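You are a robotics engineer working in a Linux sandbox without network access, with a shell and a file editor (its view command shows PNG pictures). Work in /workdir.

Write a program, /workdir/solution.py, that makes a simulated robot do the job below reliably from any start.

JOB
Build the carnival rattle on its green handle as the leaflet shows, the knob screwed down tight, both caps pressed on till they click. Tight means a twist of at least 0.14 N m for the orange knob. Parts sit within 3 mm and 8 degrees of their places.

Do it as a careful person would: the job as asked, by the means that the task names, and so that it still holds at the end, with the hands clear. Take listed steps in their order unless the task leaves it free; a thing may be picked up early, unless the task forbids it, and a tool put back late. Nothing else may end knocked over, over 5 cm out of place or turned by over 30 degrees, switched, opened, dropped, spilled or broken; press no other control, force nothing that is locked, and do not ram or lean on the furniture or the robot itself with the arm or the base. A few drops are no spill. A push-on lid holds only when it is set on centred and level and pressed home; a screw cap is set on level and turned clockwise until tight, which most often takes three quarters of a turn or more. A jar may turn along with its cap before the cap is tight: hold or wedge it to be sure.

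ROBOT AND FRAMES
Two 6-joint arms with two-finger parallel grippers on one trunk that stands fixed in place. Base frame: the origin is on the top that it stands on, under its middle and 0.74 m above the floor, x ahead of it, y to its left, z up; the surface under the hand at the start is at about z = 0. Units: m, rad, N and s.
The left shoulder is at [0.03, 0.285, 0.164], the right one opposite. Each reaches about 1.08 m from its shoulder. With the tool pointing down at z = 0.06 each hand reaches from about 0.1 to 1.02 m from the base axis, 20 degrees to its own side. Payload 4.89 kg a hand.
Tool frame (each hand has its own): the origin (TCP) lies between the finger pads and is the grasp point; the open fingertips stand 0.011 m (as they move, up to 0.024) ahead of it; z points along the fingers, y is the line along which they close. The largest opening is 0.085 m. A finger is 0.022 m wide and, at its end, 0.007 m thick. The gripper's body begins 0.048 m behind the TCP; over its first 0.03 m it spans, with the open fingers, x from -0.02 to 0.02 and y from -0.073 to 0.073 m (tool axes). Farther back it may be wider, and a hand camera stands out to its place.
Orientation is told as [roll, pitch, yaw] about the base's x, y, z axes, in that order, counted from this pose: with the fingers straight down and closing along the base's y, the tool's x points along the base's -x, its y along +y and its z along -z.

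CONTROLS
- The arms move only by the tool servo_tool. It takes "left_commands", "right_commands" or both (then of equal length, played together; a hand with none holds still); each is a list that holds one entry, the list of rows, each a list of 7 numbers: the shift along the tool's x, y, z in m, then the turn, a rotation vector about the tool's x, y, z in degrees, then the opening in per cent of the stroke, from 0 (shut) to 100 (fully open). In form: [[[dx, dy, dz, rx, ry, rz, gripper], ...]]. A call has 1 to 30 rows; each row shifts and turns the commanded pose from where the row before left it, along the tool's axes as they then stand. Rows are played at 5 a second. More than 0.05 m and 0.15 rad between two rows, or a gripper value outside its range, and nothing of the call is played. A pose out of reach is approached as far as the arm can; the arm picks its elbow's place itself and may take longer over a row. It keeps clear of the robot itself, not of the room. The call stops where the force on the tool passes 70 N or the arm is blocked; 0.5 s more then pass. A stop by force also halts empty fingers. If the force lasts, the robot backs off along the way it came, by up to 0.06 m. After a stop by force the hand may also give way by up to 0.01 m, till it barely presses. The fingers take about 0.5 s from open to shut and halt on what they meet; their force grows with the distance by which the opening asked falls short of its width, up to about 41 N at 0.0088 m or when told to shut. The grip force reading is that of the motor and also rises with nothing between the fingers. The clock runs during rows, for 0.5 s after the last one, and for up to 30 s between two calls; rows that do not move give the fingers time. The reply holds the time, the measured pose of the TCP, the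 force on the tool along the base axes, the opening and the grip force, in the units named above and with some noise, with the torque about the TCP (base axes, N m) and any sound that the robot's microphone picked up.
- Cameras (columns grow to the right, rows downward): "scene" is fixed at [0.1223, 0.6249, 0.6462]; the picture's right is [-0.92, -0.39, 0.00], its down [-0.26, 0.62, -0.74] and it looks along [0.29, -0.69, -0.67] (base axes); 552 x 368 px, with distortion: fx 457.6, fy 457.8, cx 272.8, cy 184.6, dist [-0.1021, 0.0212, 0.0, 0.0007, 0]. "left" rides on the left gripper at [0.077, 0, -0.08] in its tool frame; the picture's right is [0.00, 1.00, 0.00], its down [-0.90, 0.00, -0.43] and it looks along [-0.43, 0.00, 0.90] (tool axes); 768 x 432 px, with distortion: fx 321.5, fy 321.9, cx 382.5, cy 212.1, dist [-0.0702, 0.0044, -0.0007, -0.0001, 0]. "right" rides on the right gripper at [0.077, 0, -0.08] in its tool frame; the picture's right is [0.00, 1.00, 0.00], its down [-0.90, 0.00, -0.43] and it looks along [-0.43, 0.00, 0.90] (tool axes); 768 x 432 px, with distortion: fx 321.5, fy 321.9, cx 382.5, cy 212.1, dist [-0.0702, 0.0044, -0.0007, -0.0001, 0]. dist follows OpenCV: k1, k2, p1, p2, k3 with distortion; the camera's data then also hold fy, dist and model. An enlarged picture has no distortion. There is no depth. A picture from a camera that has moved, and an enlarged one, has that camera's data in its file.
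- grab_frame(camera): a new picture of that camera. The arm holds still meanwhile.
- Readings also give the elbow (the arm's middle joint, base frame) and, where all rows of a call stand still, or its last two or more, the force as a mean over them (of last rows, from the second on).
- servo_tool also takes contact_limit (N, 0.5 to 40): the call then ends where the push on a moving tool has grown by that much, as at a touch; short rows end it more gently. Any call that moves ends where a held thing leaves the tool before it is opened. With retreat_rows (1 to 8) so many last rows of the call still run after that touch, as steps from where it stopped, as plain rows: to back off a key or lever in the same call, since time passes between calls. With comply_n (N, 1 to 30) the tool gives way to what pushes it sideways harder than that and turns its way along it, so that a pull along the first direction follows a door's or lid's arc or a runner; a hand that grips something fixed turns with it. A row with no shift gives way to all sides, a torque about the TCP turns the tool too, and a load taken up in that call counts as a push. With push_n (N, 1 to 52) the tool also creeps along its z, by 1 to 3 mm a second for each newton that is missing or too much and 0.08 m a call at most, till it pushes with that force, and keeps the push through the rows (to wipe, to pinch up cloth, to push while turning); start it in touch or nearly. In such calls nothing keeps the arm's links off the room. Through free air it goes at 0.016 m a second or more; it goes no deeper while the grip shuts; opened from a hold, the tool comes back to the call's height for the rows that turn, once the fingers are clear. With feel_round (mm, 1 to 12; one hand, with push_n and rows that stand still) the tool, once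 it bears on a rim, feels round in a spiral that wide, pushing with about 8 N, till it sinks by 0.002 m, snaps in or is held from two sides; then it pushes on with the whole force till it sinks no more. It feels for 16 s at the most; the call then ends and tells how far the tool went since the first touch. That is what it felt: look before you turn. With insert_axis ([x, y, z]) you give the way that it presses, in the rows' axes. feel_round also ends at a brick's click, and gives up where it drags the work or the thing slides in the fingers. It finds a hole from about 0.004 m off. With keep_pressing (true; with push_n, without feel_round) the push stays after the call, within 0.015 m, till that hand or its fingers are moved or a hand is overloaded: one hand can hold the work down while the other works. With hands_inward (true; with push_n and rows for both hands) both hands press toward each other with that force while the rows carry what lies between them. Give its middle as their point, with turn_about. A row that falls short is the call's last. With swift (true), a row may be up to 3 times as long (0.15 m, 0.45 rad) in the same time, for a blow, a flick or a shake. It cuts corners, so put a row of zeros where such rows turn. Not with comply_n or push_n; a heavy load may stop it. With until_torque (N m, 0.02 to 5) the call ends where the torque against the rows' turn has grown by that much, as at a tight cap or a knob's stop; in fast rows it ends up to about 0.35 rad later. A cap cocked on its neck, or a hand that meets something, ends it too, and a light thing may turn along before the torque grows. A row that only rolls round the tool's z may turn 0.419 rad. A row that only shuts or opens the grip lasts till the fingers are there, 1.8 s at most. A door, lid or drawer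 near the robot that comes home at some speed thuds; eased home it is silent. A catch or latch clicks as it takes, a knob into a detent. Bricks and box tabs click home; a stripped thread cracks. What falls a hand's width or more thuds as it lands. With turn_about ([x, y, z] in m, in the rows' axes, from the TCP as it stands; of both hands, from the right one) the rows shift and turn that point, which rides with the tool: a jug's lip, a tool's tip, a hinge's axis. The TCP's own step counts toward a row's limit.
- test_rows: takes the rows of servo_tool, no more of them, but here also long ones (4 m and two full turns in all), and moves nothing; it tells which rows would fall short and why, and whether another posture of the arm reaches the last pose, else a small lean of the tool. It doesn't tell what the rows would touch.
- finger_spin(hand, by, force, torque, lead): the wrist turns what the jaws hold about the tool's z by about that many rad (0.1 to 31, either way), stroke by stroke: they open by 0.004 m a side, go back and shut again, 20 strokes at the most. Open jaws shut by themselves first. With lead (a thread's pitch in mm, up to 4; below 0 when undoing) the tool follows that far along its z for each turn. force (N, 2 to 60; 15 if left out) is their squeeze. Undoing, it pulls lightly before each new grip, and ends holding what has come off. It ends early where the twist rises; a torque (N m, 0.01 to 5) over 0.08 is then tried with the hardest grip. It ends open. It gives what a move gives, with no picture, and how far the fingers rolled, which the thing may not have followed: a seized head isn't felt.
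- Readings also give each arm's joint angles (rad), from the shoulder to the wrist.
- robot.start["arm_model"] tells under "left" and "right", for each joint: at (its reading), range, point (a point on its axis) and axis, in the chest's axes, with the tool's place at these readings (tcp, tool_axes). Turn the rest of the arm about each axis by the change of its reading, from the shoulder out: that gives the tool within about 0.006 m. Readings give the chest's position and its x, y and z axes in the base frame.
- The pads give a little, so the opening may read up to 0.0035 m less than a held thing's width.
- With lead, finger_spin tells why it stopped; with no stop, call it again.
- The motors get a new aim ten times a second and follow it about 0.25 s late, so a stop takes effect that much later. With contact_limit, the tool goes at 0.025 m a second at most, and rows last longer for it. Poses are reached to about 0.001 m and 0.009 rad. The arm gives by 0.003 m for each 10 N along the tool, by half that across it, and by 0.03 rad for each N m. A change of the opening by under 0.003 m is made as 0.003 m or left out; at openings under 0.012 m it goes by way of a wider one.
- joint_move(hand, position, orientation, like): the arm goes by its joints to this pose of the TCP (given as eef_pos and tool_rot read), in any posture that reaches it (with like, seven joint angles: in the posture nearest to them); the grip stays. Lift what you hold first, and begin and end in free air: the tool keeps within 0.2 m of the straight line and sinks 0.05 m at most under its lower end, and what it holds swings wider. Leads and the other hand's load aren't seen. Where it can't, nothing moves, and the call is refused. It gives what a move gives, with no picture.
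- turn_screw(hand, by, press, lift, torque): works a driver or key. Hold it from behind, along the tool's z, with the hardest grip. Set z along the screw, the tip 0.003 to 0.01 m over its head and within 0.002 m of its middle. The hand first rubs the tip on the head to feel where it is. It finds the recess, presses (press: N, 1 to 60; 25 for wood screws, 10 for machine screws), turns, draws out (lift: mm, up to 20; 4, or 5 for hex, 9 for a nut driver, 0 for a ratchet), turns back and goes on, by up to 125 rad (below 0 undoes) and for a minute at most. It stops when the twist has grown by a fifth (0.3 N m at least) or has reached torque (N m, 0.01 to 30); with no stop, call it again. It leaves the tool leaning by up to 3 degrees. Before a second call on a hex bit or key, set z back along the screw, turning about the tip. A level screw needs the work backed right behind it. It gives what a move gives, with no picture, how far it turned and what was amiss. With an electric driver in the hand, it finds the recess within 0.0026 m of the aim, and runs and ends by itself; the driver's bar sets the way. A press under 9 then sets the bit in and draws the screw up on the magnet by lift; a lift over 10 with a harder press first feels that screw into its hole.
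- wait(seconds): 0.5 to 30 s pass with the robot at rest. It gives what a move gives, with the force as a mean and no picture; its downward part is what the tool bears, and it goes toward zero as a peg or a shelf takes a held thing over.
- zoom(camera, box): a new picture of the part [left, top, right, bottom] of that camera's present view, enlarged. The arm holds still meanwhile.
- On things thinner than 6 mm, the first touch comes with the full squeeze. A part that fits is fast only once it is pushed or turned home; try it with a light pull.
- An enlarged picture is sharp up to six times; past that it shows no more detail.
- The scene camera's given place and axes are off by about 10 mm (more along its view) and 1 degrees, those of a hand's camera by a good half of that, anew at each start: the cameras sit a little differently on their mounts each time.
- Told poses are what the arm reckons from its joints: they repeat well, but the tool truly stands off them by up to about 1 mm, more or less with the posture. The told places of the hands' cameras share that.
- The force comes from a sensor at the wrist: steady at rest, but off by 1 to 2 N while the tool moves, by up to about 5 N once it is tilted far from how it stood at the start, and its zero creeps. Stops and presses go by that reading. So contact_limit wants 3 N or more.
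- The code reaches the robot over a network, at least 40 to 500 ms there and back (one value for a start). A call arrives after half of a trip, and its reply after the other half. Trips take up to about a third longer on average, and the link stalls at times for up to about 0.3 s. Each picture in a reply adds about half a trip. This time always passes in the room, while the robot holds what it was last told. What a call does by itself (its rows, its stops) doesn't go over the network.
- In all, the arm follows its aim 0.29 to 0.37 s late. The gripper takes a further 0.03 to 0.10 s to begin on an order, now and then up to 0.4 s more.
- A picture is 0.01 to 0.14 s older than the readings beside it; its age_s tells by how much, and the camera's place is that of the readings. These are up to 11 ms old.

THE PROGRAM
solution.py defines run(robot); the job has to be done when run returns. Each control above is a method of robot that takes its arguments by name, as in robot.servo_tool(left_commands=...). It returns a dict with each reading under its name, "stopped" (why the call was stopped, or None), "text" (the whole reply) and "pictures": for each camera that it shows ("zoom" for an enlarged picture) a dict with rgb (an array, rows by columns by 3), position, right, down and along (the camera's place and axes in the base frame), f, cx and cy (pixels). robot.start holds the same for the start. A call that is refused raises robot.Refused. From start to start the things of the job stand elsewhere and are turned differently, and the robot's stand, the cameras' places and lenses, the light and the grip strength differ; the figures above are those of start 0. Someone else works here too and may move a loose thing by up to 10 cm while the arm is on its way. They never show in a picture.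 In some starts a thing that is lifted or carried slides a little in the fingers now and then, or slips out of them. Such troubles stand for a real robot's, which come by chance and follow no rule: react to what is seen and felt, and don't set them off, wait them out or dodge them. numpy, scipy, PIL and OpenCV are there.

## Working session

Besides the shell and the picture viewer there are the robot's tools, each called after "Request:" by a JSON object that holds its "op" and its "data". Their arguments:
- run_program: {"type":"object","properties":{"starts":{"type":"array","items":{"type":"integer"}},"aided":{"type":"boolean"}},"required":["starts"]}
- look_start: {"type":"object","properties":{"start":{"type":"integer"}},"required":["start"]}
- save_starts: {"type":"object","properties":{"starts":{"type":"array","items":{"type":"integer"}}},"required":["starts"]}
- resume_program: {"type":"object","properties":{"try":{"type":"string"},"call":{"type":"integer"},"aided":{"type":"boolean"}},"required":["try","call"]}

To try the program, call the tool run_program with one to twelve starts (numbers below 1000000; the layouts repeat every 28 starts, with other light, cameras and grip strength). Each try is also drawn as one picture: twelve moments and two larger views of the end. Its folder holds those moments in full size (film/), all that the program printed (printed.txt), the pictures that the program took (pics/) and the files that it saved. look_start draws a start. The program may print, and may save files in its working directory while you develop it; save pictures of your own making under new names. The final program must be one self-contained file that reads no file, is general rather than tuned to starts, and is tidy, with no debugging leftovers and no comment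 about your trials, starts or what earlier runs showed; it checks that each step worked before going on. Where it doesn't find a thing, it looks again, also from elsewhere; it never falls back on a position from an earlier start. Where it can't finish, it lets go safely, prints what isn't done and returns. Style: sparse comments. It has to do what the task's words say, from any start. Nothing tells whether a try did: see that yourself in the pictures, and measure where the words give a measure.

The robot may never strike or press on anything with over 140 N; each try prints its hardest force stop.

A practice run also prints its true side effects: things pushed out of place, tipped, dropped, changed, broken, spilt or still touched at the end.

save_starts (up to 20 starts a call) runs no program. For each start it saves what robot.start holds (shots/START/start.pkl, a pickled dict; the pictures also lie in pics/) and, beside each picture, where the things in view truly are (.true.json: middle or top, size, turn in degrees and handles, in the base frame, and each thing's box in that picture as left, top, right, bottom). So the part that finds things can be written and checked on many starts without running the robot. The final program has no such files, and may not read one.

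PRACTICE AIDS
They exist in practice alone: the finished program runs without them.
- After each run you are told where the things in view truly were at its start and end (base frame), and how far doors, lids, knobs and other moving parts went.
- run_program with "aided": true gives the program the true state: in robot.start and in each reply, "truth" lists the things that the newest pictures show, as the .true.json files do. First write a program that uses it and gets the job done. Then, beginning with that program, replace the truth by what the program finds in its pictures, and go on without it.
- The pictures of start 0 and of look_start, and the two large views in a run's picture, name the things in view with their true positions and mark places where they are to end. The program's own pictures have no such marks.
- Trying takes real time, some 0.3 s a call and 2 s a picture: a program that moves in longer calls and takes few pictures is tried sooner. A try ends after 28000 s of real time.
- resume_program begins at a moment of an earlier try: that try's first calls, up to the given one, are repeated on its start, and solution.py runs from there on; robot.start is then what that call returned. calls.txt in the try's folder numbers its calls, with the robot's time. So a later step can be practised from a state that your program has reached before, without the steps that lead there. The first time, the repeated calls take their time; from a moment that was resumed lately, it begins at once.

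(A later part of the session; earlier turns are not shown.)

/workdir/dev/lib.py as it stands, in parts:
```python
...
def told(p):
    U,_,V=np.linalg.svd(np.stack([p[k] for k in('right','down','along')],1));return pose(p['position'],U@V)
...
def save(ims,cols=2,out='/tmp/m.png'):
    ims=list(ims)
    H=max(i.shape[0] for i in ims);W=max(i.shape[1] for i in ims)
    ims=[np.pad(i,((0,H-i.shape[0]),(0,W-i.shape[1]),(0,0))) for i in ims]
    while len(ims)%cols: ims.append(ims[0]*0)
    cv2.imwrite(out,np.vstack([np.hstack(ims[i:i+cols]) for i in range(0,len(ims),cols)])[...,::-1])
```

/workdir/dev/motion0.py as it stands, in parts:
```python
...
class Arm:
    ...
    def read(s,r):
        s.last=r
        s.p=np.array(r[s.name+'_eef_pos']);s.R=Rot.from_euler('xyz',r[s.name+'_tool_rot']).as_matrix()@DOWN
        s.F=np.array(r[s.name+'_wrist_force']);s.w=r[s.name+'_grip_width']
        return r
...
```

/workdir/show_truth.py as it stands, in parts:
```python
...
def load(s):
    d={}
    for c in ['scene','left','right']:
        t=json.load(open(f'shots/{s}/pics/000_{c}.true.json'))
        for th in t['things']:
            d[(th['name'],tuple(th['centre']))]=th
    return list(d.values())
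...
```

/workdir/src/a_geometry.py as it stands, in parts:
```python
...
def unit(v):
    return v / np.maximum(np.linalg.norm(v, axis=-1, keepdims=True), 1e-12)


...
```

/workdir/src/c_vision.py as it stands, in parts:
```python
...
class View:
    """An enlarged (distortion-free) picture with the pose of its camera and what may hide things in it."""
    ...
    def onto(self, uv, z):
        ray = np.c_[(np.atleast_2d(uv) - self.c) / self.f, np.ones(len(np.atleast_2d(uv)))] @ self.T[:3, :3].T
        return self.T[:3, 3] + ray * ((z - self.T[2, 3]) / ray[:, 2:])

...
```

```bash
cd /workdir; cat src/a_geometry.py src/c_vision.py
```

```text
"""Builds the carnival rattle: handle, blue plate, cog, block, tongue, checked plate, washer, knob, caps."""
import cv2
import numpy as np
from scipy.spatial.transform import Rotation

MM = 0.001
DEG = np.pi / 180
UP = np.array([0.0, 0.0, 1.0])


# ---------------------------------------------------------------- poses

def rotv(v):
    return Rotation.from_rotvec(v).as_matrix()


def logr(R):
    return Rotation.from_matrix(R[:3, :3]).as_rotvec()


def pose(p=(0, 0, 0), R=None, yaw=0.0):
    T = np.eye(4)
    T[:3, :3] = rotv(UP * yaw) if R is None else R
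    T[:3, 3] = p
    return T


def inv(T):
    return pose(-T[:3, :3].T @ T[:3, 3], T[:3, :3].T)


def apply(T, P):
    return np.asarray(P, float) @ T[:3, :3].T + T[:3, 3]


def nudged(T, d):
    """T shifted by d[:3] and turned about its own origin by d[3:], both in the outer axes."""
    return pose(T[:3, 3] + d[:3], rotv(d[3:6]) @ T[:3, :3])


def shifted(T, v):
    return pose(T[:3, 3] + v, T[:3, :3])


def offset(A, B):
    return np.r_[A[:3, 3] - B[:3, 3], logr(A[:3, :3] @ B[:3, :3].T)]


def yaw_of(T):
    return np.arctan2(T[1, 0], T[0, 0])


def wrap(a, period=2 * np.pi):
    return (a + period / 2) % period - period / 2


def unit(v):
    return v / np.maximum(np.linalg.norm(v, axis=-1, keepdims=True), 1e-12)


def angle(a, b):
    return np.arccos(np.clip(unit(a) @ unit(b), -1, 1))


# ---------------------------------------------------------------- shapes (sizes in mm)

def circle(d, at=(0, 0), n=32, turn=0.0):
    a = turn + np.arange(n) * 2 * np.pi / n
    return np.c_[np.cos(a), np.sin(a)] * d / 2 + at


def rect(lx, ly, at=(0, 0), r=0.0):
    signs = np.array([[1, 1], [-1, 1], [-1, -1], [1, -1]])
    if not r:
        return signs * [lx / 2, ly / 2] + at
    arcs = [np.linspace(k, k + 1, 7) * np.pi / 2 for k in range(4)]
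    return np.vstack([s * [lx / 2 - r, ly / 2 - r] + r * np.c_[np.cos(a), np.sin(a)]
                      for s, a in zip(signs, arcs)]) + at


class Solid:
    """An outline drawn up along z through (height, scale) levels, with straight holes."""

    def __init__(self, outline, levels, tint=None, holes=(), step=1.0, lines=(), edges=True):
        outline = np.asarray(outline, float) * MM
        self.mid = (outline.min(0) + outline.max(0)) / 2
        self.outline = outline - self.mid
        self.holes = [np.asarray(h, float)[::-1] * MM - self.mid for h in holes]
        levels = np.array([l if np.ndim(l) else (l, 1.0) for l in levels], float)
        self.z, self.scale = levels[:, 0] * MM, levels[:, 1]
        self.lo = np.r_[self.mid + self.outline.min(0), self.z[0]]
        self.hi = np.r_[self.mid + self.outline.max(0), self.z[-1]]
        self.tint, self.step, self.lines, self.has_edges = tint, step * MM, lines, edges
        self.plain_box = len(outline) == 4 and not self.holes and np.all(self.scale == 1)
        self.field = None

    def distance(self, P):
        if self.plain_box:
            q = np.abs(P - (self.lo + self.hi) / 2) - (self.hi - self.lo) / 2
            return np.linalg.norm(np.maximum(q, 0), axis=-1) + np.minimum(q.max(-1), 0)
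        if self.field is None:
            self.cell = max(0.1 * MM, np.ptp(self.outline, axis=0).max() / 900)
            self.half = self.outline.max(0) + 8 * MM
            mask = np.zeros((2 * self.half[::-1] / self.cell).astype(int) + 2, np.uint8)
            cv2.fillPoly(mask, [np.round((c + self.half) / self.cell * 16).astype(np.int32)
                                for c in [self.outline] + self.holes], 1, shift=4)
            self.field = (cv2.distanceTransform(1 - mask, cv2.DIST_L2, 5)
                          - cv2.distanceTransform(mask, cv2.DIST_L2, 5) + mask) * self.cell
        s = np.interp(P[..., 2], self.z, self.scale)
        q = (P[..., :2] - self.mid) / s[..., None]
        inside = np.clip(q, -self.half, self.half)
        i = np.round((inside + self.half) / self.cell).astype(int)
        flat = (self.field[i[..., 1], i[..., 0]] + np.linalg.norm(q - inside, axis=-1)) * s
        tall = np.maximum(self.z[0] - P[..., 2], P[..., 2] - self.z[-1])
        return np.hypot(np.maximum(flat, 0), np.maximum(tall, 0)) + np.minimum(np.maximum(flat, tall), 0)

    def blocks(self, P, eye):
        """Which of the points P this solid hides from the eye."""
        ray = eye - P
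        ray = np.where(np.abs(ray) < 1e-9, 1e-9, ray)
        a, b = (self.lo - P) / ray, (self.hi - P) / ray
        t0, t1 = np.maximum(np.minimum(a, b).max(1), 0), np.minimum(np.maximum(a, b).min(1), 1)
        hit = np.flatnonzero(t1 > t0)
        out = np.zeros(len(P), bool)
        t = t0[hit, None] + (t1 - t0)[hit, None] * np.linspace(0.02, 0.98, 40)
        out[hit] = (self.distance(P[hit, None] + t[..., None] * ray[hit, None]) < -0.12 * MM).any(1)
        return out

    def edges(self):
        """Rows of: point, tangent, the normals of the two faces that meet there, kind (0 outer, 1 hole, 2 paint)."""
        out = []

        def add(a, b, n1, n2, kind):
            n = max(1, int(np.linalg.norm(b - a) / self.step + 0.37))
            for t in (np.arange(n) + 0.5) / n:
                out.append(np.r_[a + t * (b - a), unit(b - a), n1, n2, kind])

        for k, loop in enumerate([self.outline] + self.holes):
            levels = [(self.z[0], 1), (self.z[-1], 1)] if k else zip(self.z, self.scale)
            rings = [np.c_[loop * s + self.mid, np.full(len(loop), z)] for z, s in levels]
            faces = [unit(np.cross(np.roll(a, -1, 0) - a, b - a)) for a, b in zip(rings, rings[1:])]
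            around = [np.tile(-UP, (len(loop), 1))] + faces + [np.tile(UP, (len(loop), 1))]
            for j, ring in enumerate(rings):
                for i in range(len(loop)):
                    add(ring[i - 1], ring[i], around[j][i - 1], around[j + 1][i - 1], min(k, 1))
                    if j:
                        add(rings[j - 1][i], ring[i], faces[j - 1][i - 1], faces[j - 1][i], min(k, 1))
        for a, b in self.lines:
            add(np.r_[np.multiply(a, MM), self.z[-1]], np.r_[np.multiply(b, MM), self.z[-1]], UP, UP, 2)
        return np.array(out)


class Shape:
    def __init__(self, *solids):
        self.solids = solids
        rows = [(s.edges(), s.tint) for s in solids if s.has_edges]
        self.edges = np.vstack([e for e, _ in rows] + [np.zeros((0, 13))])
        self.tints = np.array([t or '' for e, t in rows for _ in e])
        self.points = self.edges[:, :3]
        self.lo = np.min([s.lo for s in solids], 0)
        self.hi = np.max([s.hi for s in solids], 0)
        self.corners = np.array([[x, y, z] for x in (self.lo[0], self.hi[0])
                                 for y in (self.lo[1], self.hi[1]) for z in (self.lo[2], self.hi[2])])

    def distance(self, P):
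        return np.min([s.distance(P) for s in self.solids], 0)

    def blocks(self, P, eye):
        return np.any([s.blocks(P, eye) for s in self.solids], 0)


# ---------------------------------------------------------------- pictures

class View:
    """An enlarged (distortion-free) picture with the pose of its camera and what may hide things in it."""

    def __init__(self, pic, T, balance=(1, 1, 1)):
        self.rgb = pic['rgb'].astype(np.float32)
        self.f, self.c = float(pic['f']), np.array([pic['cx'], pic['cy']], float)
        self.T, self.balance = T, np.asarray(balance, np.float32)
        self.size = np.array(self.rgb.shape[1::-1])
        self.smooth = cv2.GaussianBlur(self.rgb, (0, 0), 0.8)
        self.screens = []
        self.tints = {}

    def project(self, P):
        Q = apply(inv(self.T), P)
        return Q[..., :2] / np.maximum(Q[..., 2:], 1e-4) * self.f + self.c

    def onto(self, uv, z):
        ray = np.c_[(np.atleast_2d(uv) - self.c) / self.f, np.ones(len(np.atleast_2d(uv)))] @ self.T[:3, :3].T
        return self.T[:3, 3] + ray * ((z - self.T[2, 3]) / ray[:, 2:])

    def inside(self, uv, margin=3):
        return np.all((uv > margin) & (uv < self.size - 1 - margin), -1)

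    def hidden(self, P, more=()):
        out = np.zeros(len(P), bool)
        for shape, T in list(more) + self.screens:
            out |= shape.blocks(apply(inv(T), P), apply(inv(T), self.T[:3, 3]))
        return out

    def tint(self, name):
        """How much each pixel looks like that colour, 0 to 1."""
        if name not in self.tints:
            self.tints[name] = tint_map(cv2.GaussianBlur(self.rgb, (0, 0), 1.0) * self.balance, name)
        return self.tints[name]


def sample(image, uv):
    uv = uv.astype(np.float32)
    flat = uv.reshape(len(uv), -1, 2)
    got = cv2.remap(image, flat[..., 0], flat[..., 1], cv2.INTER_LINEAR, borderMode=cv2.BORDER_REPLICATE)
    return got.reshape(uv.shape[:-1] + image.shape[2:])


def seen_edges(view, shape, T):
    """The edge points of a shape that a view shows: index, pixel, outward normal, whether on the outline."""
    E, R = shape.edges, T[:3, :3]
    P = apply(T, E[:, :3])
    eye = unit(view.T[:3, 3] - P) @ R
    f1, f2 = np.sum(eye * E[:, 6:9], 1), np.sum(eye * E[:, 9:12], 1)
    rim = (f1 > 0) != (f2 > 0)
    crease = (f1 > 0) & (f2 > 0) & ((np.sum(E[:, 6:9] * E[:, 9:12], 1) < 0.88) | (E[:, 12] == 2))
    uv = view.project(P)
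    along = view.project(P + E[:, 3:6] @ R.T * 1e-4) - uv
    steep = np.abs(np.sum(eye * E[:, 3:6], 1)) > 0.96
    i = np.flatnonzero((rim | crease) & ~steep & view.inside(uv))
    out = unit(E[i, 6:9] + E[i, 9:12]) @ R.T
    free = ~view.hidden(P[i] + out * 0.1 * MM, [(shape, T)])
    i, out = i[free], out[free]
    normal = unit(along[i])[:, ::-1] * [1, -1]
    side = np.sum(normal * (view.project(P[i] + out * 1e-4) - uv[i]), 1)
    return i, uv[i], normal * np.where(side < 0, -1, 1)[:, None], rim[i]


def find_edges(view, uv, normal, tints, rim, reach):
    """Along each normal, the offset in pixels of the likeliest edge, and its weight."""
    s = np.arange(-reach - 4, reach + 5)
    line = uv[:, None] + s[None, :, None] * normal[:, None]
    across = normal[:, None, ::-1] * [1, -1]
    profile = np.mean([sample(view.smooth, line + k * across) for k in (-2, -1, 0, 1, 2)], 0)
    slope = np.linalg.norm(profile[:, 2:] - profile[:, :-2], axis=2)
    level = profile[:, 1:-1].mean(2) + 25
    strength = slope ** 2 / (slope ** 2 + (0.07 * level) ** 2)
    mid = slope[:, 3:-3]
    peak = (mid >= slope[:, 2:-4]) & (mid >= slope[:, 4:-2])
    score = strength[:, 3:-3] * peak
    for name in set(tints) - {''}:
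        k = tints == name
        like = sample(view.tint(name), line[k])
        inner, outer = like[:, :-8], like[:, 8:]
        score[k] *= 0.15 + 0.85 * np.where(rim[k, None], inner, np.maximum(inner, outer))
    best = np.argmax(score * np.exp(-0.5 * (s[4:-4] / (0.6 * reach)) ** 2), 1)
    n = np.arange(len(uv))
    a, b, c = (slope[n, best + k] for k in (2, 3, 4))
    return s[4:-4][best] + np.clip(0.5 * (a - c) / np.minimum(a - 2 * b + c, -1e-6), -0.5, 0.5), score[n, best]


def align(views, shape, place, sigma, reaches=(10, 6, 4, 3), x=None):
    """Finds the parameters x (prior: 0 +- sigma) at which place(x, k), the shape's pose in view k, fits the edges.

    Returns x and the share of the edges that lie where the fit has them."""
    sigma = np.asarray(sigma, float)
    x = np.zeros(len(sigma)) if x is None else x
    share = 0.0
    for reach in reaches:
        marks = []
        for k, view in enumerate(views):
            i, uv, normal, rim = seen_edges(view, shape, place(x, k))
            if len(i):
                shift, weight = find_edges(view, uv, normal, shape.tints[i], rim, reach)
                marks.append((k, shape.points[i], normal, uv + shift[:, None] * normal, weight))
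        if not marks:
            return x, 0.0

        def misfit(y):
            return np.concatenate([np.sum((views[k].project(apply(place(y, k), P)) - goal) * normal, 1)
                                   for k, P, normal, goal, _ in marks])

        weight = np.concatenate([m[4] for m in marks])
        r = misfit(x)
        J = np.array([(misfit(x + 1e-6 * e) - r) / 1e-6 for e in np.eye(len(x))]).T
        step = np.zeros(len(x))
        for scale in np.geomspace(0.6 * reach, 0.2 * reach, 6):
            w = 0.3 * weight / (1 + ((r + J @ step) / scale) ** 2) ** 2
            step = -np.linalg.solve(J.T @ (w[:, None] * J) + np.diag(sigma ** -2), J.T @ (w * r) + x / sigma ** 2)
        x = x + step
        share = np.mean((np.abs(misfit(x)) < 1.5) & (weight > 0.2))
    return x, share


def edge_votes(view, shrink, tint):
    """For 16 directions, how much each pixel of the shrunk picture looks like such an edge of that colour."""
    key = (shrink, tint)
    if key not in view.tints:
        def small(image):
            return cv2.resize(image, None, fx=1 / shrink, fy=1 / shrink, interpolation=cv2.INTER_AREA)
        image = cv2.GaussianBlur(small(view.rgb), (0, 0), 0.7)
        gx, gy = (cv2.Sobel(image, cv2.CV_32F, *d, scale=0.25) for d in ((1, 0), (0, 1)))
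        xx, xy, yy = (gx * gx).sum(2), (gx * gy).sum(2), (gy * gy).sum(2)
        floor = (0.09 * (image.mean(2) + 25)) ** 2
        maps = []
        for a in np.arange(16) * np.pi / 8:
            c, s = np.cos(a), np.sin(a)
            vote = ((c * c * xx + 2 * c * s * xy + s * s * yy) / (xx + yy + floor)) ** 2
            if tint:
                like = small(view.tint(tint))
                vote *= 0.15 + 0.85 * cv2.warpAffine(like, np.array([[1, 0, 2 * c], [0, 1, 2 * s]]), like.shape[::-1])
            maps.append(vote)
        view.tints[key] = np.array(maps, np.float32)
    return view.tints[key]


def search(view, shape, guesses, radius):
    """Slides each guessed pose level by up to radius over the picture; returns (score, pose), best first."""
    found = []
    for T in guesses:
        i, uv, normal, _ = seen_edges(view, shape, T)
        if len(i) < 12:
            continue
        span = radius * view.f / np.linalg.norm(T[:3, 3] - view.T[:3, 3])
        shrink = int(np.clip(np.ceil(span / 30), 1, 4))
        n = int(np.ceil(span / shrink))
        keep = np.linspace(0, len(i) - 1, min(len(i), 250)).astype(int)
        total = np.zeros((2 * n + 1, 2 * n + 1), np.float32)
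        for j in keep:
            votes = edge_votes(view, shrink, shape.tints[i[j]])
            vote = votes[int(np.round(np.arctan2(normal[j, 1], normal[j, 0]) * 8 / np.pi)) % 16]
            u, v = np.round((uv[j] + 0.5) / shrink - 0.5).astype(int)
            u0, v0 = max(u - n, 0), max(v - n, 0)
            patch = vote[v0:v + n + 1, u0:u + n + 1]
            total[v0 - v + n:, u0 - u + n:][:patch.shape[0], :patch.shape[1]] += patch
        v, u = np.unravel_index(np.argmax(total), total.shape)
        mid = apply(T, shape.points[i].mean(0))
        move = view.onto(view.project(mid) + np.array([u - n, v - n]) * shrink, mid[2])[0] - mid
        found.append((total[v, u] / len(keep), shifted(T, move)))
    return sorted(found, key=lambda f: -f[0])


def refine(views, shape, T, sigma, reaches=(8, 5, 3, 3)):
    x, share = align(views, shape, lambda x, k: nudged(T, x), sigma, reaches)
    return nudged(T, x), share
```

```bash
cd /workdir; cat dev/lib.py dev/models_fit.py dev/cal1.py; cat solution.py
```

```text
import pickle,glob,sys,os
_here='/workdir/'
for _f in ['src/a_geometry.py','dev/models_fit.py','src/c_vision.py']: exec(open(_here+_f).read())
np.set_printoptions(suppress=True,linewidth=200,precision=2)
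def tint_map(rgb,name): return np.ones(rgb.shape[:2],np.float32)
def told(p):
    U,_,V=np.linalg.svd(np.stack([p[k] for k in('right','down','along')],1));return pose(p['position'],U@V)
def overlay(view,items,scale=1):
    im=np.clip(view.rgb*1.3,0,255).astype(np.uint8)
    if scale!=1: im=cv2.resize(im,None,fx=scale,fy=scale,interpolation=cv2.INTER_CUBIC)
    for shape,T in items:
        i,uv,n,rim=seen_edges(view,shape,T)
        for (u,v),r in zip((uv+.5)*scale-.5,rim): cv2.circle(im,(int(u*16),int(v*16)),14,(0,255,0) if r else (0,255,255),-1,cv2.LINE_AA,4)
    return im
def save(ims,cols=2,out='/tmp/m.png'):
    ims=list(ims)
    H=max(i.shape[0] for i in ims);W=max(i.shape[1] for i in ims)
    ims=[np.pad(i,((0,H-i.shape[0]),(0,W-i.shape[1]),(0,0))) for i in ims]
    while len(ims)%cols: ims.append(ims[0]*0)
    cv2.imwrite(out,np.vstack([np.hstack(ims[i:i+cols]) for i in range(0,len(ims),cols)])[...,::-1])
DIM=dict(bz=11.5,stx=44,sty=44,stz=51,px=120,pl=24,pw=48,pin=40,pz=96,lip=100,
 pL=160,pW=38,pT=6,pR=8,bh=12.5,bhx=-58,pinx=62,piny=10.5,pind=6,pinh=36,pintop=4.4,pinch=1.5,rh=8.2,rph=6.7,
 bl=36,bw=38,bt=24,slw=3.6,slx=10,blhx=2,blh=6.7,tl=113,tt=3,th=22,
 ct=17.9,ctw=2.6,cr=12,crw=4.6,csq=8.6,ch=24,wd=22,wh=8.3,wt=4,kd=28.8,ktop=22.8,kh=18,kch=5,cd=13,ctop=7.6,caph=12,cch=3,
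 cold=11.5,colz=102,sq=8,sqz=126,rd=7.6,rdz=136,md=6,mz=148,mtop=4,mch=1)
def build(d,which):
    class o: pass
    o=o();o.__dict__.update(d)
    if which=='rig': return Shape(
        Solid(rect(o.stx,o.sty),[o.bz,o.stz],'dark',step=2),
        Solid(rect(o.pl,o.pw,(o.px,0)),[o.bz,o.pz],'dark',step=2),
        *[Solid(rect(o.pl,(o.pw-o.pin)/2,(o.px,s*(o.pw+o.pin)/4)),[o.pz,o.lip],'dark',step=2) for s in(1,-1)],
        Solid(rect(20,20),[16,96],edges=False),Solid(rect(9,9),[96,148],edges=False))
    if which=='spindle': return Shape(
        Solid(rect(20,20),[16,96],edges=False),
        Solid(circle(o.cold,n=16),[96,o.colz],step=1),Solid(rect(o.sq,o.sq),[o.colz,o.sqz]),
        Solid(circle(o.rd),[o.sqz,o.rdz]),Solid(circle(o.md),[o.rdz,o.mz-o.mch,(o.mz,o.mtop/o.md)]))
    pl=rect(o.pL,o.pW,r=o.pR)
    if which=='blue': return Shape(Solid(pl,[-o.pT/2,o.pT/2],'blue',[circle(o.bh,(o.bhx,0))],step=2),
        *[Solid(circle(o.pind,(o.pinx,s*o.piny),n=24),[o.pT/2,o.pT/2+o.pinh-o.pinch,(o.pT/2+o.pinh,o.pintop/o.pind)]) for s in(1,-1)])
    if which=='red':
        lines=[((-o.pL/2+o.pL/6*(i+a),s*o.pW/4),(-o.pL/2+o.pL/6*(i+.5),s*o.pW/2*b)) for i in range(6) for s in(1,-1) for a in(0,1) for b in(0,1)]
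        return Shape(Solid(pl,[-o.pT/2,o.pT/2],None,[circle(o.rh,(o.bhx,0))]+[circle(o.rph,(o.pinx,s*o.piny)) for s in(1,-1)],step=2,lines=lines))
    if which=='block':
        a,b,s=o.bl/2,o.bw/2,o.slw/2
        return Shape(Solid([(a,b),(-a,b),(-a,s),(o.slx,s),(o.slx,-s),(-a,-s),(-a,-b),(a,-b)],[-o.bt/2,o.bt/2],'purple',[circle(o.blh,(o.blhx,k*o.piny)) for k in(1,-1)]))
    if which=='tongue': return Shape(Solid(rect(o.tl,o.tt),[-o.th/2,o.th/2]))
    if which=='cog':
        t=np.array([(o.cr,-o.crw/2,0),(o.ct,-o.ctw/2,0),(o.ct,o.ctw/2,0),(o.cr,o.crw/2,0)])
        return Shape(Solid(np.vstack([(t@rotv(UP*(k+.5)*np.pi/4).T)[:,:2] for k in range(8)]),[-o.ch/2,o.ch/2],'yellow',[rect(o.csq,o.csq)]))
    if which=='washer': return Shape(Solid(circle(o.wd,n=48),[-o.wt/2,o.wt/2],'white',[circle(o.wh)]))
    if which=='knob': return Shape(Solid(circle(o.kd,n=12,turn=np.pi/12),[-o.kh/2,o.kh/2-o.kch,(o.kh/2,o.ktop/o.kd)],'orange'))
    if which=='cap': return Shape(Solid(circle(o.cd,n=48),[-o.caph/2,o.caph/2-o.cch,(o.caph/2,o.ctop/o.cd)],'pink',step=.6))
exec(open('/workdir/dev/lib.py').read())
import time
D=pickle.load(open('runs/008_start0/log.pkl','rb'))
rig=build(DIM,'rig');T0=pose(D['H'],yaw=-np.pi/2)
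V=[View(l['pic'],told(l['pic'])) for l in D['log'] if l['tag']=='cal' and l['arm']=='left']
ims=[]
for v in V:
    t=time.time();sc,T=search(v,rig,[T0],0.015)[0]
    T,sh=refine([v],rig,T,[.01]*3+[.02]*3);print(sc,sh,offset(T,T0)*1e3,time.time()-t)
    ims.append(overlay(v,[(rig,T)]))
save(ims[1:])
import numpy as np, cv2, pickle
from scipy.spatial.transform import Rotation as Rot
DOWN=np.diag([-1.,1.,-1.])
def rotv(v): return Rot.from_rotvec(v).as_matrix()
def rotz(a): return rotv([0,0,a])
def logr(R): return Rot.from_matrix(R).as_rotvec()
def tool(yaw=0,tilt=(0,0)): return rotv([np.radians(tilt[0]),np.radians(tilt[1]),0])@rotz(np.radians(yaw))@DOWN
LOG=[]
class Arm:
    def __init__(s,robot,name):
        s.robot=robot;s.name=name;s.grip=100.
        s.read(robot.start);s.cp=s.p.copy();s.cR=s.R.copy()
        s.lens=robot.start['pictures'][name]
        s.mR=s.R.T@np.stack([s.lens[k] for k in('right','down','along')],1);s.mp=s.R.T@(s.lens['position']-s.p)
    def read(s,r):
        s.last=r
        s.p=np.array(r[s.name+'_eef_pos']);s.R=Rot.from_euler('xyz',r[s.name+'_tool_rot']).as_matrix()@DOWN
        s.F=np.array(r[s.name+'_wrist_force']);s.w=r[s.name+'_grip_width']
        return r
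    def rows(s,way,step=0.045):
        p0,R0=s.cp,s.cR;out=[]
        for p,R in way:
            rv=logr(R0.T@R);n=max(1,int(np.ceil(max(np.linalg.norm(p-p0)/step,np.linalg.norm(rv)/0.14))))
            for i in range(n):
                out.append([float(x) for x in[*(R0.T@((p-p0)/n)),*np.degrees(rv/n),s.grip]]);R0=R0@rotv(rv/n)
            p0=p
        return out
    def go(s,*way,**k):
        way=[(np.array(p,float),R) for p,R in way]
        rows=s.rows(way)+[[0,0,0,0,0,0,s.grip]]
        for i in range(0,len(rows),30):
            r=s.read(s.robot.servo_tool(**{s.name+'_commands':[rows[i:i+30]]},**k))
            if r['stopped']: print('STOP',s.name,r['stopped']);break
        p,R=way[-1];e=np.linalg.norm(s.p-p)
        if r['stopped'] or e>0.003: s.cp,s.cR=s.p.copy(),s.R.copy();print('SHORT',s.name,p,s.p,r['text'].split('chest')[0][-300:])
        else: s.cp=(p+s.p)/2;s.cR=R@rotv(logr(R.T@s.R)/2)
        return r
    def test(s,*way):
        p0,R0=s.cp,s.cR;out=[]
        for p,R in way:
            p=np.array(p,float);out.append([float(x) for x in[*(R0.T@(p-p0)),*np.degrees(logr(R0.T@R)),s.grip]]);p0,R0=p,R
        return s.robot.test_rows(**{s.name+'_commands':[out]})['text']
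    def pix(s,P):
        d=(np.atleast_2d(P)-s.p-s.R@s.mp)@(s.R@s.mR);x,y=d[:,0]/d[:,2],d[:,1]/d[:,2]
        k1,k2=s.lens['dist'][:2];r2=x*x+y*y;g=1+k1*r2+k2*r2*r2
        return np.stack([s.lens['f']*x*g+s.lens['cx'],s.lens['fy']*y*g+s.lens['cy']],1)
    def keep(s,pic,tag):
        LOG.append(dict(pic={k:v for k,v in pic.items()},arm=s.name,p=s.p,R=s.R,w=s.w,tag=tag));return pic
    def grab(s,tag): return s.keep(s.robot.grab_frame(camera=s.name)['pictures'][s.name],tag)
    def zoom(s,c,half,tag):
        uv=s.pix(np.array(c)+np.array(half)*np.array([[a,b,d] for a in(-1,1) for b in(-1,1) for d in(-1,1)]))
        lo=np.maximum(uv.min(0),0);hi=np.minimum(uv.max(0),[767,431])
        box=[int(x) for x in(*lo,*hi)]
        pic=s.robot.zoom(camera=s.name,box=box)['pictures']['zoom']
        if tag=='cal':print(box,pic['rgb'].shape,pic['f'],pic['cx'],pic['cy'])
        return s.keep(pic,tag)
def run(robot):
    L=Arm(robot,'left');Rr=Arm(robot,'right')
    T={}
    for t in robot.start['truth']: T.setdefault(t['name'],[]).append(t)
    H=np.array(T['thin wooden tongue'][0]['centre'])*[1,1,0]+[-0.13,0.055,0]
    print('H',H,L.mp,L.mR,Rr.mp,Rr.mR)
    park=lambda a,s:a.go(([0.42,s*0.68,0.38],tool()))
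    park(Rr,-1);park(L,1)
    for a,s in((L,1),(Rr,-1)):
        a.go(([0.36,s*0.12,0.32],tool(0,(0,20))));a.grab('survey')
        M=H+[0,-0.06,0]
        a.go((M+[0.03,0,0.24],tool()))
        for nm,P in(('handle',H+[0,0,0.125]),('pins',H+[0,-0.12,0.125])):
            print(a.name,nm,[(y,'ok' if 'every' in a.test((P+[0,0,0.1],tool(y/2)),(P+[0,0,0.1],tool(y)),(P,tool(y))) else 'NO') for y in(-180,-135,-90,-45,0,45,90,135,180)])
        for off,yaw,tilt in[((0.0,0,0.21),90*s,(0,0)),((0.03,0,0.21),0,(0,0)),((0.0,0,0.21),-90*s,(0,0)),((0.04,0,0.2),-45*s,(0,25)),((0.04,0.03*s,0.26),0,(-20*s,10))]:
            a.go((M+off,tool(yaw,tilt)));a.zoom(M+[0,0,0.06],(0.035,0.095,0.05),'cal')
        a.go((M+[0.03,0,0.24],tool()))
        names=['blue side plate','purple slotted block','yellow cog'] if s>0 else ['thin wooden tongue','pink cap','orange knob','white washer','red checked side plate']
        for n in names:
            for t in T.get(n,[])[:1]:
                c=np.array(t['centre']);h=np.array(t['size'])/2
                h=h[[1,0,2]] if h[0]>0.05 else h*[1.3,1.3,1]
                a.go(([c[0]+0.04,c[1],0.19],tool(0,(0,10))));a.zoom(c,h+0.012,n)
        a.go(([0.38,s*0.25,0.33],tool()));park(a,s)
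    pickle.dump(dict(log=LOG,T=T,H=H),open('log.pkl','wb'))
```

```bash
cd /workdir; python3 - <<'E'
import pickle
D=pickle.load(open('runs/008_start0/log.pkl','rb'))
for k,v in D['T'].items():
    for t in v: print({a:b for a,b in t.items() if a!='box'})
print(D['H'])
for l in D['log']: print(l['arm'],l['tag'],l['p'],l['pic']['f'],l['pic']['rgb'].shape)
E
ls runs/004_start0/pics | head -80; cat dev/mont.py
```

```text
{'name': 'blue side plate', 'centre': [0.368, 0.122, 0.04], 'size': [0.16, 0.038, 0.042], 'yaw': -90.0, 'tilt': 0, 'foot_top_z': [0.019, 0.061]}
{'name': 'yellow cog', 'centre': [0.288, -0.091, 0.023], 'size': [0.036, 0.036, 0.024], 'yaw': -177.0, 'tilt': 0, 'foot_top_z': [0.011, 0.035]}
{'name': 'purple slotted block', 'centre': [0.269, 0.228, 0.023], 'size': [0.036, 0.038, 0.024], 'yaw': -84.0, 'tilt': 0, 'foot_top_z': [0.011, 0.035]}
{'name': 'thin wooden tongue', 'centre': [0.368, -0.07, 0.026], 'size': [0.113, 0.003, 0.022], 'yaw': -90.0, 'tilt': 0, 'foot_top_z': [0.015, 0.038]}
{'name': 'red checked side plate', 'centre': [0.368, -0.258, 0.022], 'size': [0.16, 0.038, 0.006], 'yaw': -90.0, 'tilt': 0, 'foot_top_z': [0.019, 0.025]}
{'name': 'white washer', 'centre': [0.298, -0.205, 0.021], 'size': [0.022, 0.022, 0.004], 'yaw': -90.0, 'tilt': 0, 'foot_top_z': [0.019, 0.023]}
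{'name': 'orange knob', 'centre': [0.319, -0.248, 0.02], 'size': [0.028, 0.028, 0.018], 'yaw': 16.0, 'tilt': 0, 'foot_top_z': [0.011, 0.029]}
{'name': 'pink cap', 'centre': [0.347, 0.002, 0.017], 'size': [0.013, 0.013, 0.012], 'yaw': 171.0, 'tilt': 0, 'foot_top_z': [0.011, 0.023]}
{'name': 'pink cap', 'centre': [0.316, 0.002, 0.017], 'size': [0.013, 0.013, 0.012], 'yaw': 161.0, 'tilt': 0, 'foot_top_z': [0.011, 0.023]}
{'name': 'rattle leaflet', 'centre': [0.549, 0.009, 0.133], 'size': [0.42, 0.193, 0.265], 'yaw': -92.0, 'tilt': 0, 'foot_top_z': [0.0, 0.265]}
{'name': 'rattle handle', 'centre': [0.238, -0.015, 0.082], 'size': [0.02, 0.02, 0.132], 'yaw': -90.0, 'tilt': 0, 'foot_top_z': [0.016, 0.148]}
[ 0.238 -0.015  0.   ]
left survey [0.3593 0.1194 0.3202] 321.5 (432, 768, 3)
left cal [ 0.2378 -0.0754  0.2096] 466.1 (435, 768, 3)
left cal [ 0.2683 -0.0748  0.2096] 675.8 (435, 768, 3)
left cal [ 0.2375 -0.0757  0.2093] 462.6 (435, 768, 3)
left cal [ 0.2781 -0.0745  0.1999] 466.7 (435, 768, 3)
left cal [ 0.2783 -0.0453  0.2602] 948.6 (435, 768, 3)
left blue side plate [0.4078 0.1227 0.1898] 833.5 (435, 768, 3)
left purple slotted block [0.3083 0.2279 0.1897] 1415.6 (435, 768, 3)
left yellow cog [ 0.3281 -0.0911  0.1887] 1401.8 (435, 768, 3)
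right survey [ 0.3599 -0.1193  0.3196] 321.5 (432, 768, 3)
right cal [ 0.2384 -0.0745  0.2096] 467.6 (435, 768, 3)
right cal [ 0.268  -0.0754  0.2095] 679.6 (435, 768, 3)
right cal [ 0.2376 -0.0747  0.2091] 464.3 (435, 768, 3)
right cal [ 0.2777 -0.0751  0.1999] 467.0 (435, 768, 3)
right cal [ 0.2787 -0.1052  0.2602] 949.2 (435, 768, 3)
right thin wooden tongue [ 0.4082 -0.0696  0.1901] 1279.1 (435, 768, 3)
right pink cap [0.3865 0.0022 0.1902] 2526.8 (435, 768, 3)
right orange knob [ 0.3589 -0.248   0.1897] 1692.4 (435, 768, 3)
right white washer [ 0.3378 -0.2053  0.1896] 2013.0 (435, 768, 3)
right red checked side plate [ 0.4086 -0.2579  0.1897] 982.5 (435, 768, 3)
000_left.json
000_left.png
000_right.json
000_right.png
000_scene.json
000_scene.png
005_zoom.json
005_zoom.png
007_zoom.json
007_zoom.png
012_zoom.json
012_zoom.png
017_zoom.json
017_zoom.png
022_zoom.json
022_zoom.png
027_zoom.json
027_zoom.png
032_zoom.json
032_zoom.png
037_zoom.json
037_zoom.png
042_zoom.json
042_zoom.png
047_zoom.json
047_zoom.png
053_zoom.json
053_zoom.png
058_zoom.json
058_zoom.png
062_zoom.json
062_zoom.png
067_zoom.json
067_zoom.png
072_zoom.json
072_zoom.png
077_zoom.json
077_zoom.png
import sys
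from PIL import Image, ImageDraw
def mont(files,out='/tmp/m.png',cols=2,rot=0,scale=1,label=True):
    ims=[Image.open(f).convert('RGB') for f in files]
    if rot: ims=[i.rotate(rot,expand=True) for i in ims]
    if scale!=1: ims=[i.resize((int(i.width*scale),int(i.height*scale)),Image.LANCZOS) for i in ims]
    W=max(i.width for i in ims);H=max(i.height for i in ims)
    rows=(len(ims)+cols-1)//cols
    im=Image.new('RGB',(W*cols,H*rows))
    for k,i in enumerate(ims):
        if label: ImageDraw.Draw(i).text((3,3),'/'.join(files[k].split('/')[-3::2]),fill=(255,255,0))
        im.paste(i,((k%cols)*W,(k//cols)*H))
    im.save(out)
if __name__=='__main__':
    import argparse
    a=argparse.ArgumentParser();a.add_argument('f',nargs='+');a.add_argument('-c',type=int,default=2);a.add_argument('-r',type=int,default=0);a.add_argument('-s',type=float,default=1);a.add_argument('-o',default='/tmp/m.png')
    a=a.parse_args();mont(a.f,a.o,a.c,a.r,a.s)
```

View /workdir/start0/pics/000_left.png

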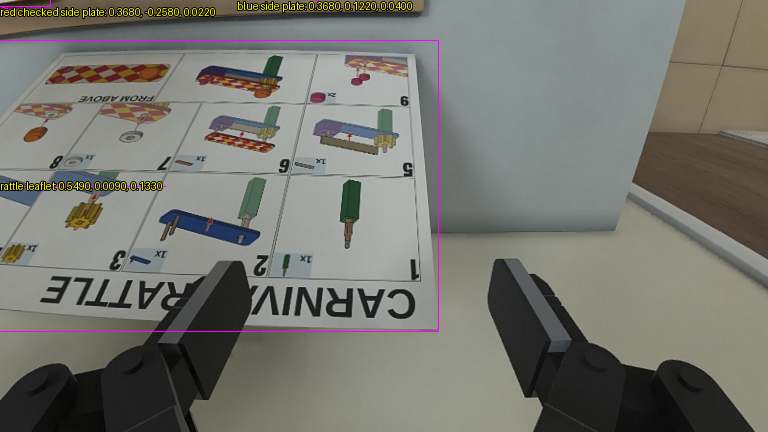

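```bash
cd /workdir; python3 - <<'E'
exec(open('/workdir/dev/lib.py').read())
D=pickle.load(open('runs/008_start0/log.pkl','rb'))
save([np.clip(l['pic']['rgb']*1.3,0,255).astype(np.uint8) for l in D['log'][:6]])
E
python3 dev/mont.py runs/004_start0/pics/0{05,07,12,17,22,27,32,37,42,47,53,58,62,67,72,77}_zoom.png -c 4 -s 0.55 -o /tmp/m2.png
```

```text
(no output)
```

View /tmp/m.png

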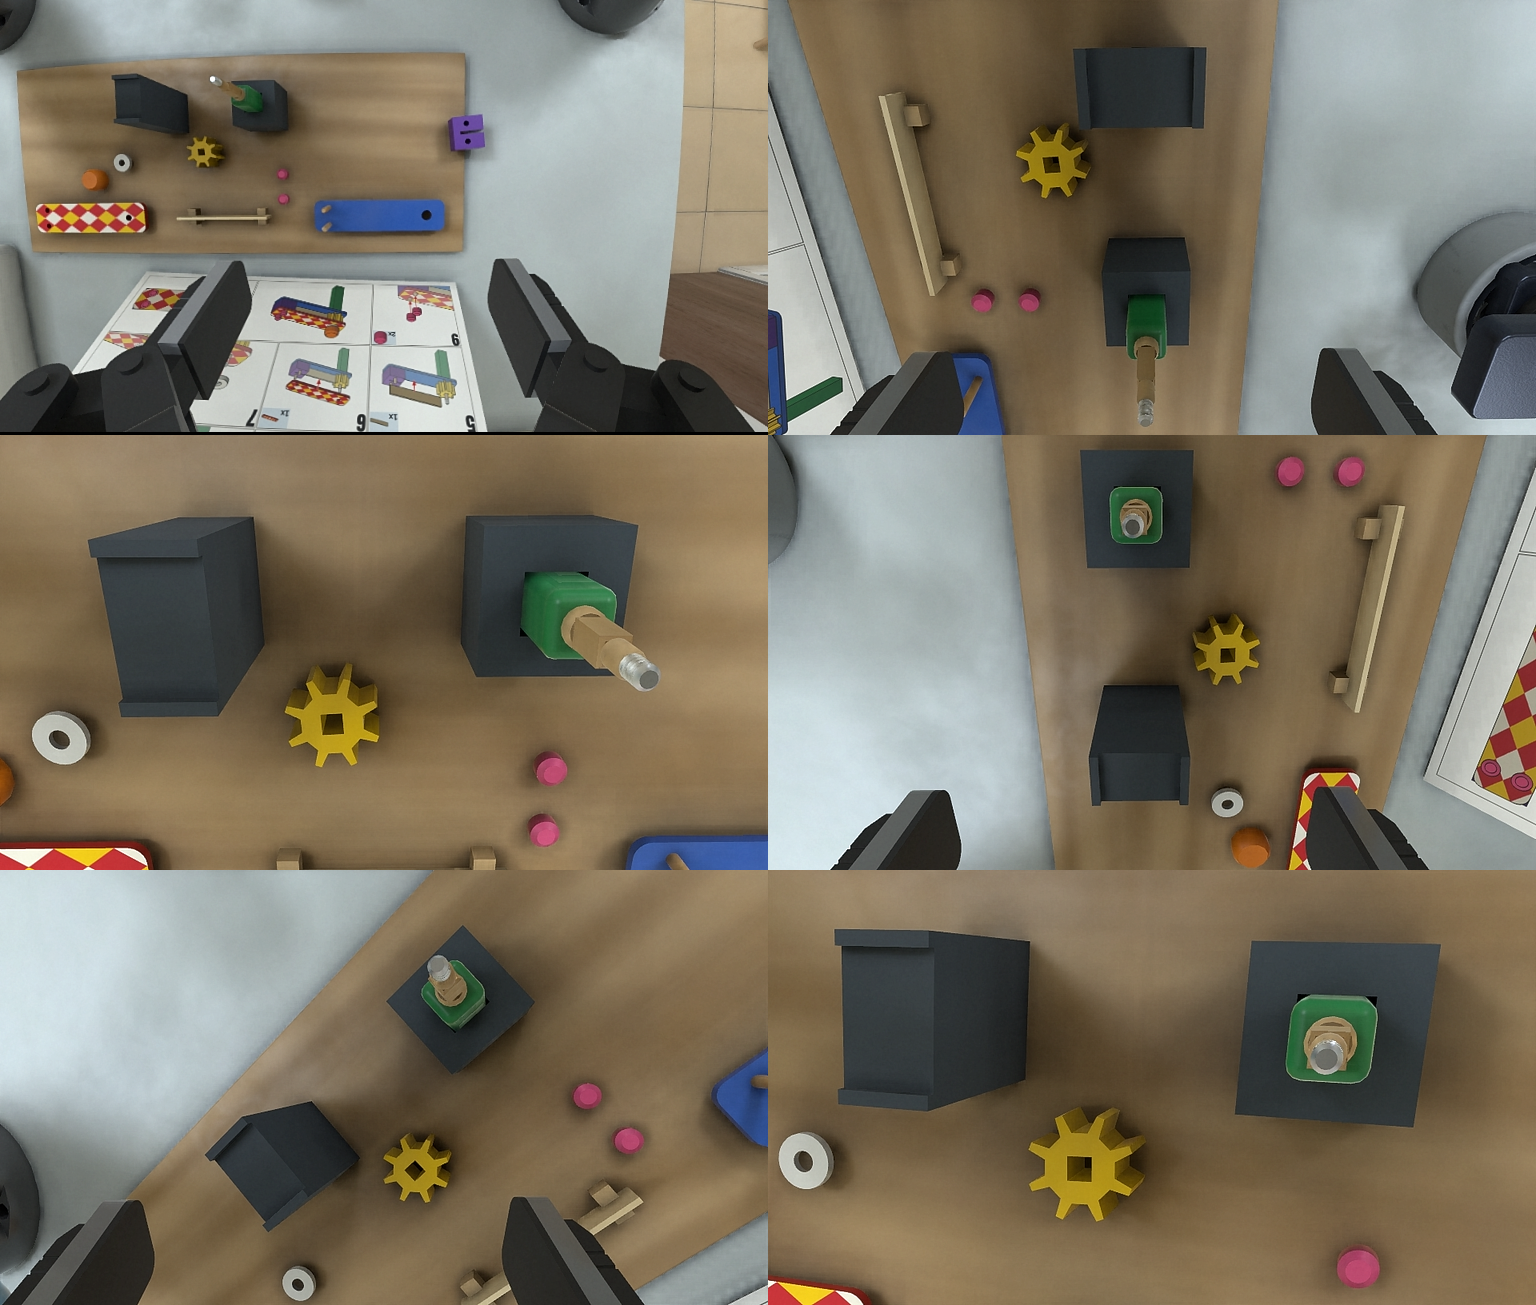

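View /tmp/m2.png

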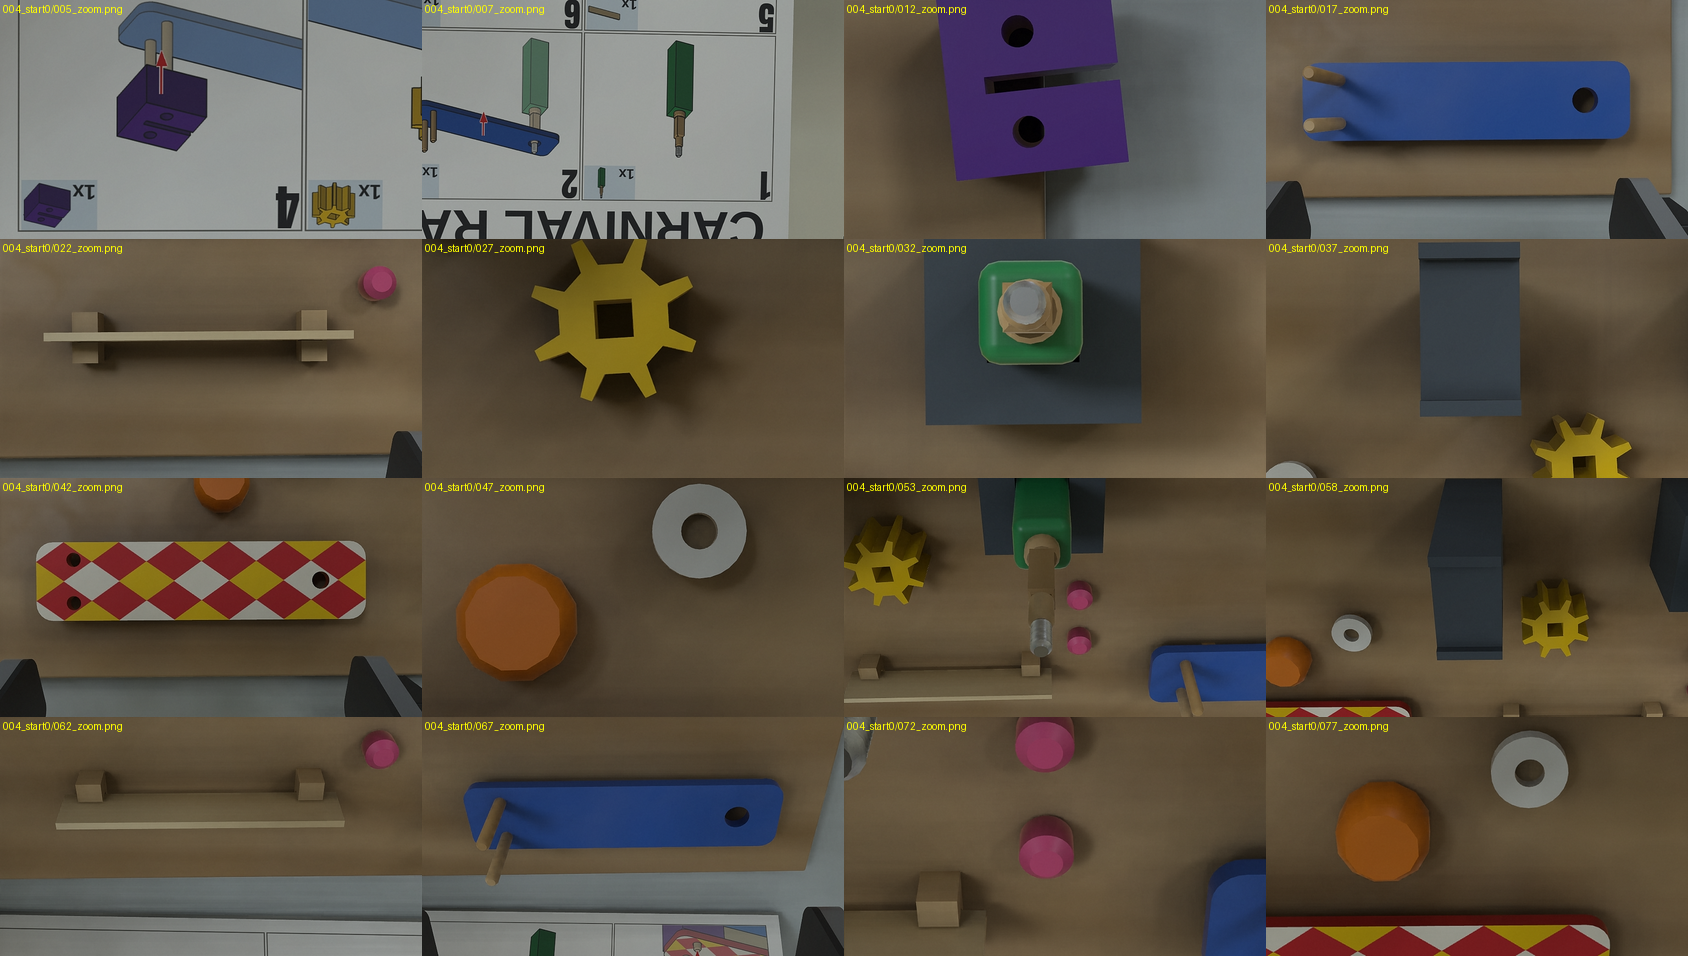

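```bash
cd /workdir; cat > dev/cal2.py <<'E'
exec(open('/workdir/dev/lib.py').read())
import time
D=pickle.load(open('runs/008_start0/log.pkl','rb'))
L=[l for l in D['log'] if l['tag']=='cal' and l['arm']=='left']
V=[View(l['pic'],told(l['pic'])) for l in L]
def tri(obs):
    A=np.zeros((3,3));b=np.zeros(3)
    for k,uv in obs:
        v=V[k];d=unit(v.onto(uv,0)[0]-v.T[:3,3]);M=np.eye(3)-np.outer(d,d);A+=M;b+=M@v.T[:3,3]
    return (np.linalg.solve(A,b)-D['H'])*1e3
o=[(768,0),(0,435),(768,435),(0,870),(768,870)]
def P(k,u,v): return (k,np.array([u,v])-o[k])
print('stand -x-y',tri([P(1,478,525),P(2,1193,567),P(4,1252,941)]))
print('stand',tri([P(1,637,525),P(2,1081,450),P(4,1440,944),P(3,463,926)]))
print('stand',tri([P(1,619,676),P(2,1193,450),P(4,1414,1126),P(3,534,1002)]))
print('stand',tri([P(1,478,676),P(2,1189,567),P(4,1236,1114),P(3,453,1072)]))
print('post',tri([P(1,89,540),P(4,835,929),P(3,206,1155)]))
print('post',tri([P(1,196,540),P(4,928,931)]))
print('post',tri([P(1,121,716),P(4,839,1103),P(3,269,1229)]))
print('post',tri([P(1,218,716),P(4,923,1108)]))
E
python3 dev/cal2.py
```

```text
stand -x-y [-18.52 -23.56  86.58]
stand [-36.29  27.14  47.68]
stand [14.4  27.36 49.68]
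stand [ 14.92 -23.33  45.2 ]
post [ -35.04 -136.94  100.05]
post [ -34.6  -107.14  110.09]
post [  13.5  -137.01   98.27]
post [  10.72 -106.36  112.55]
```

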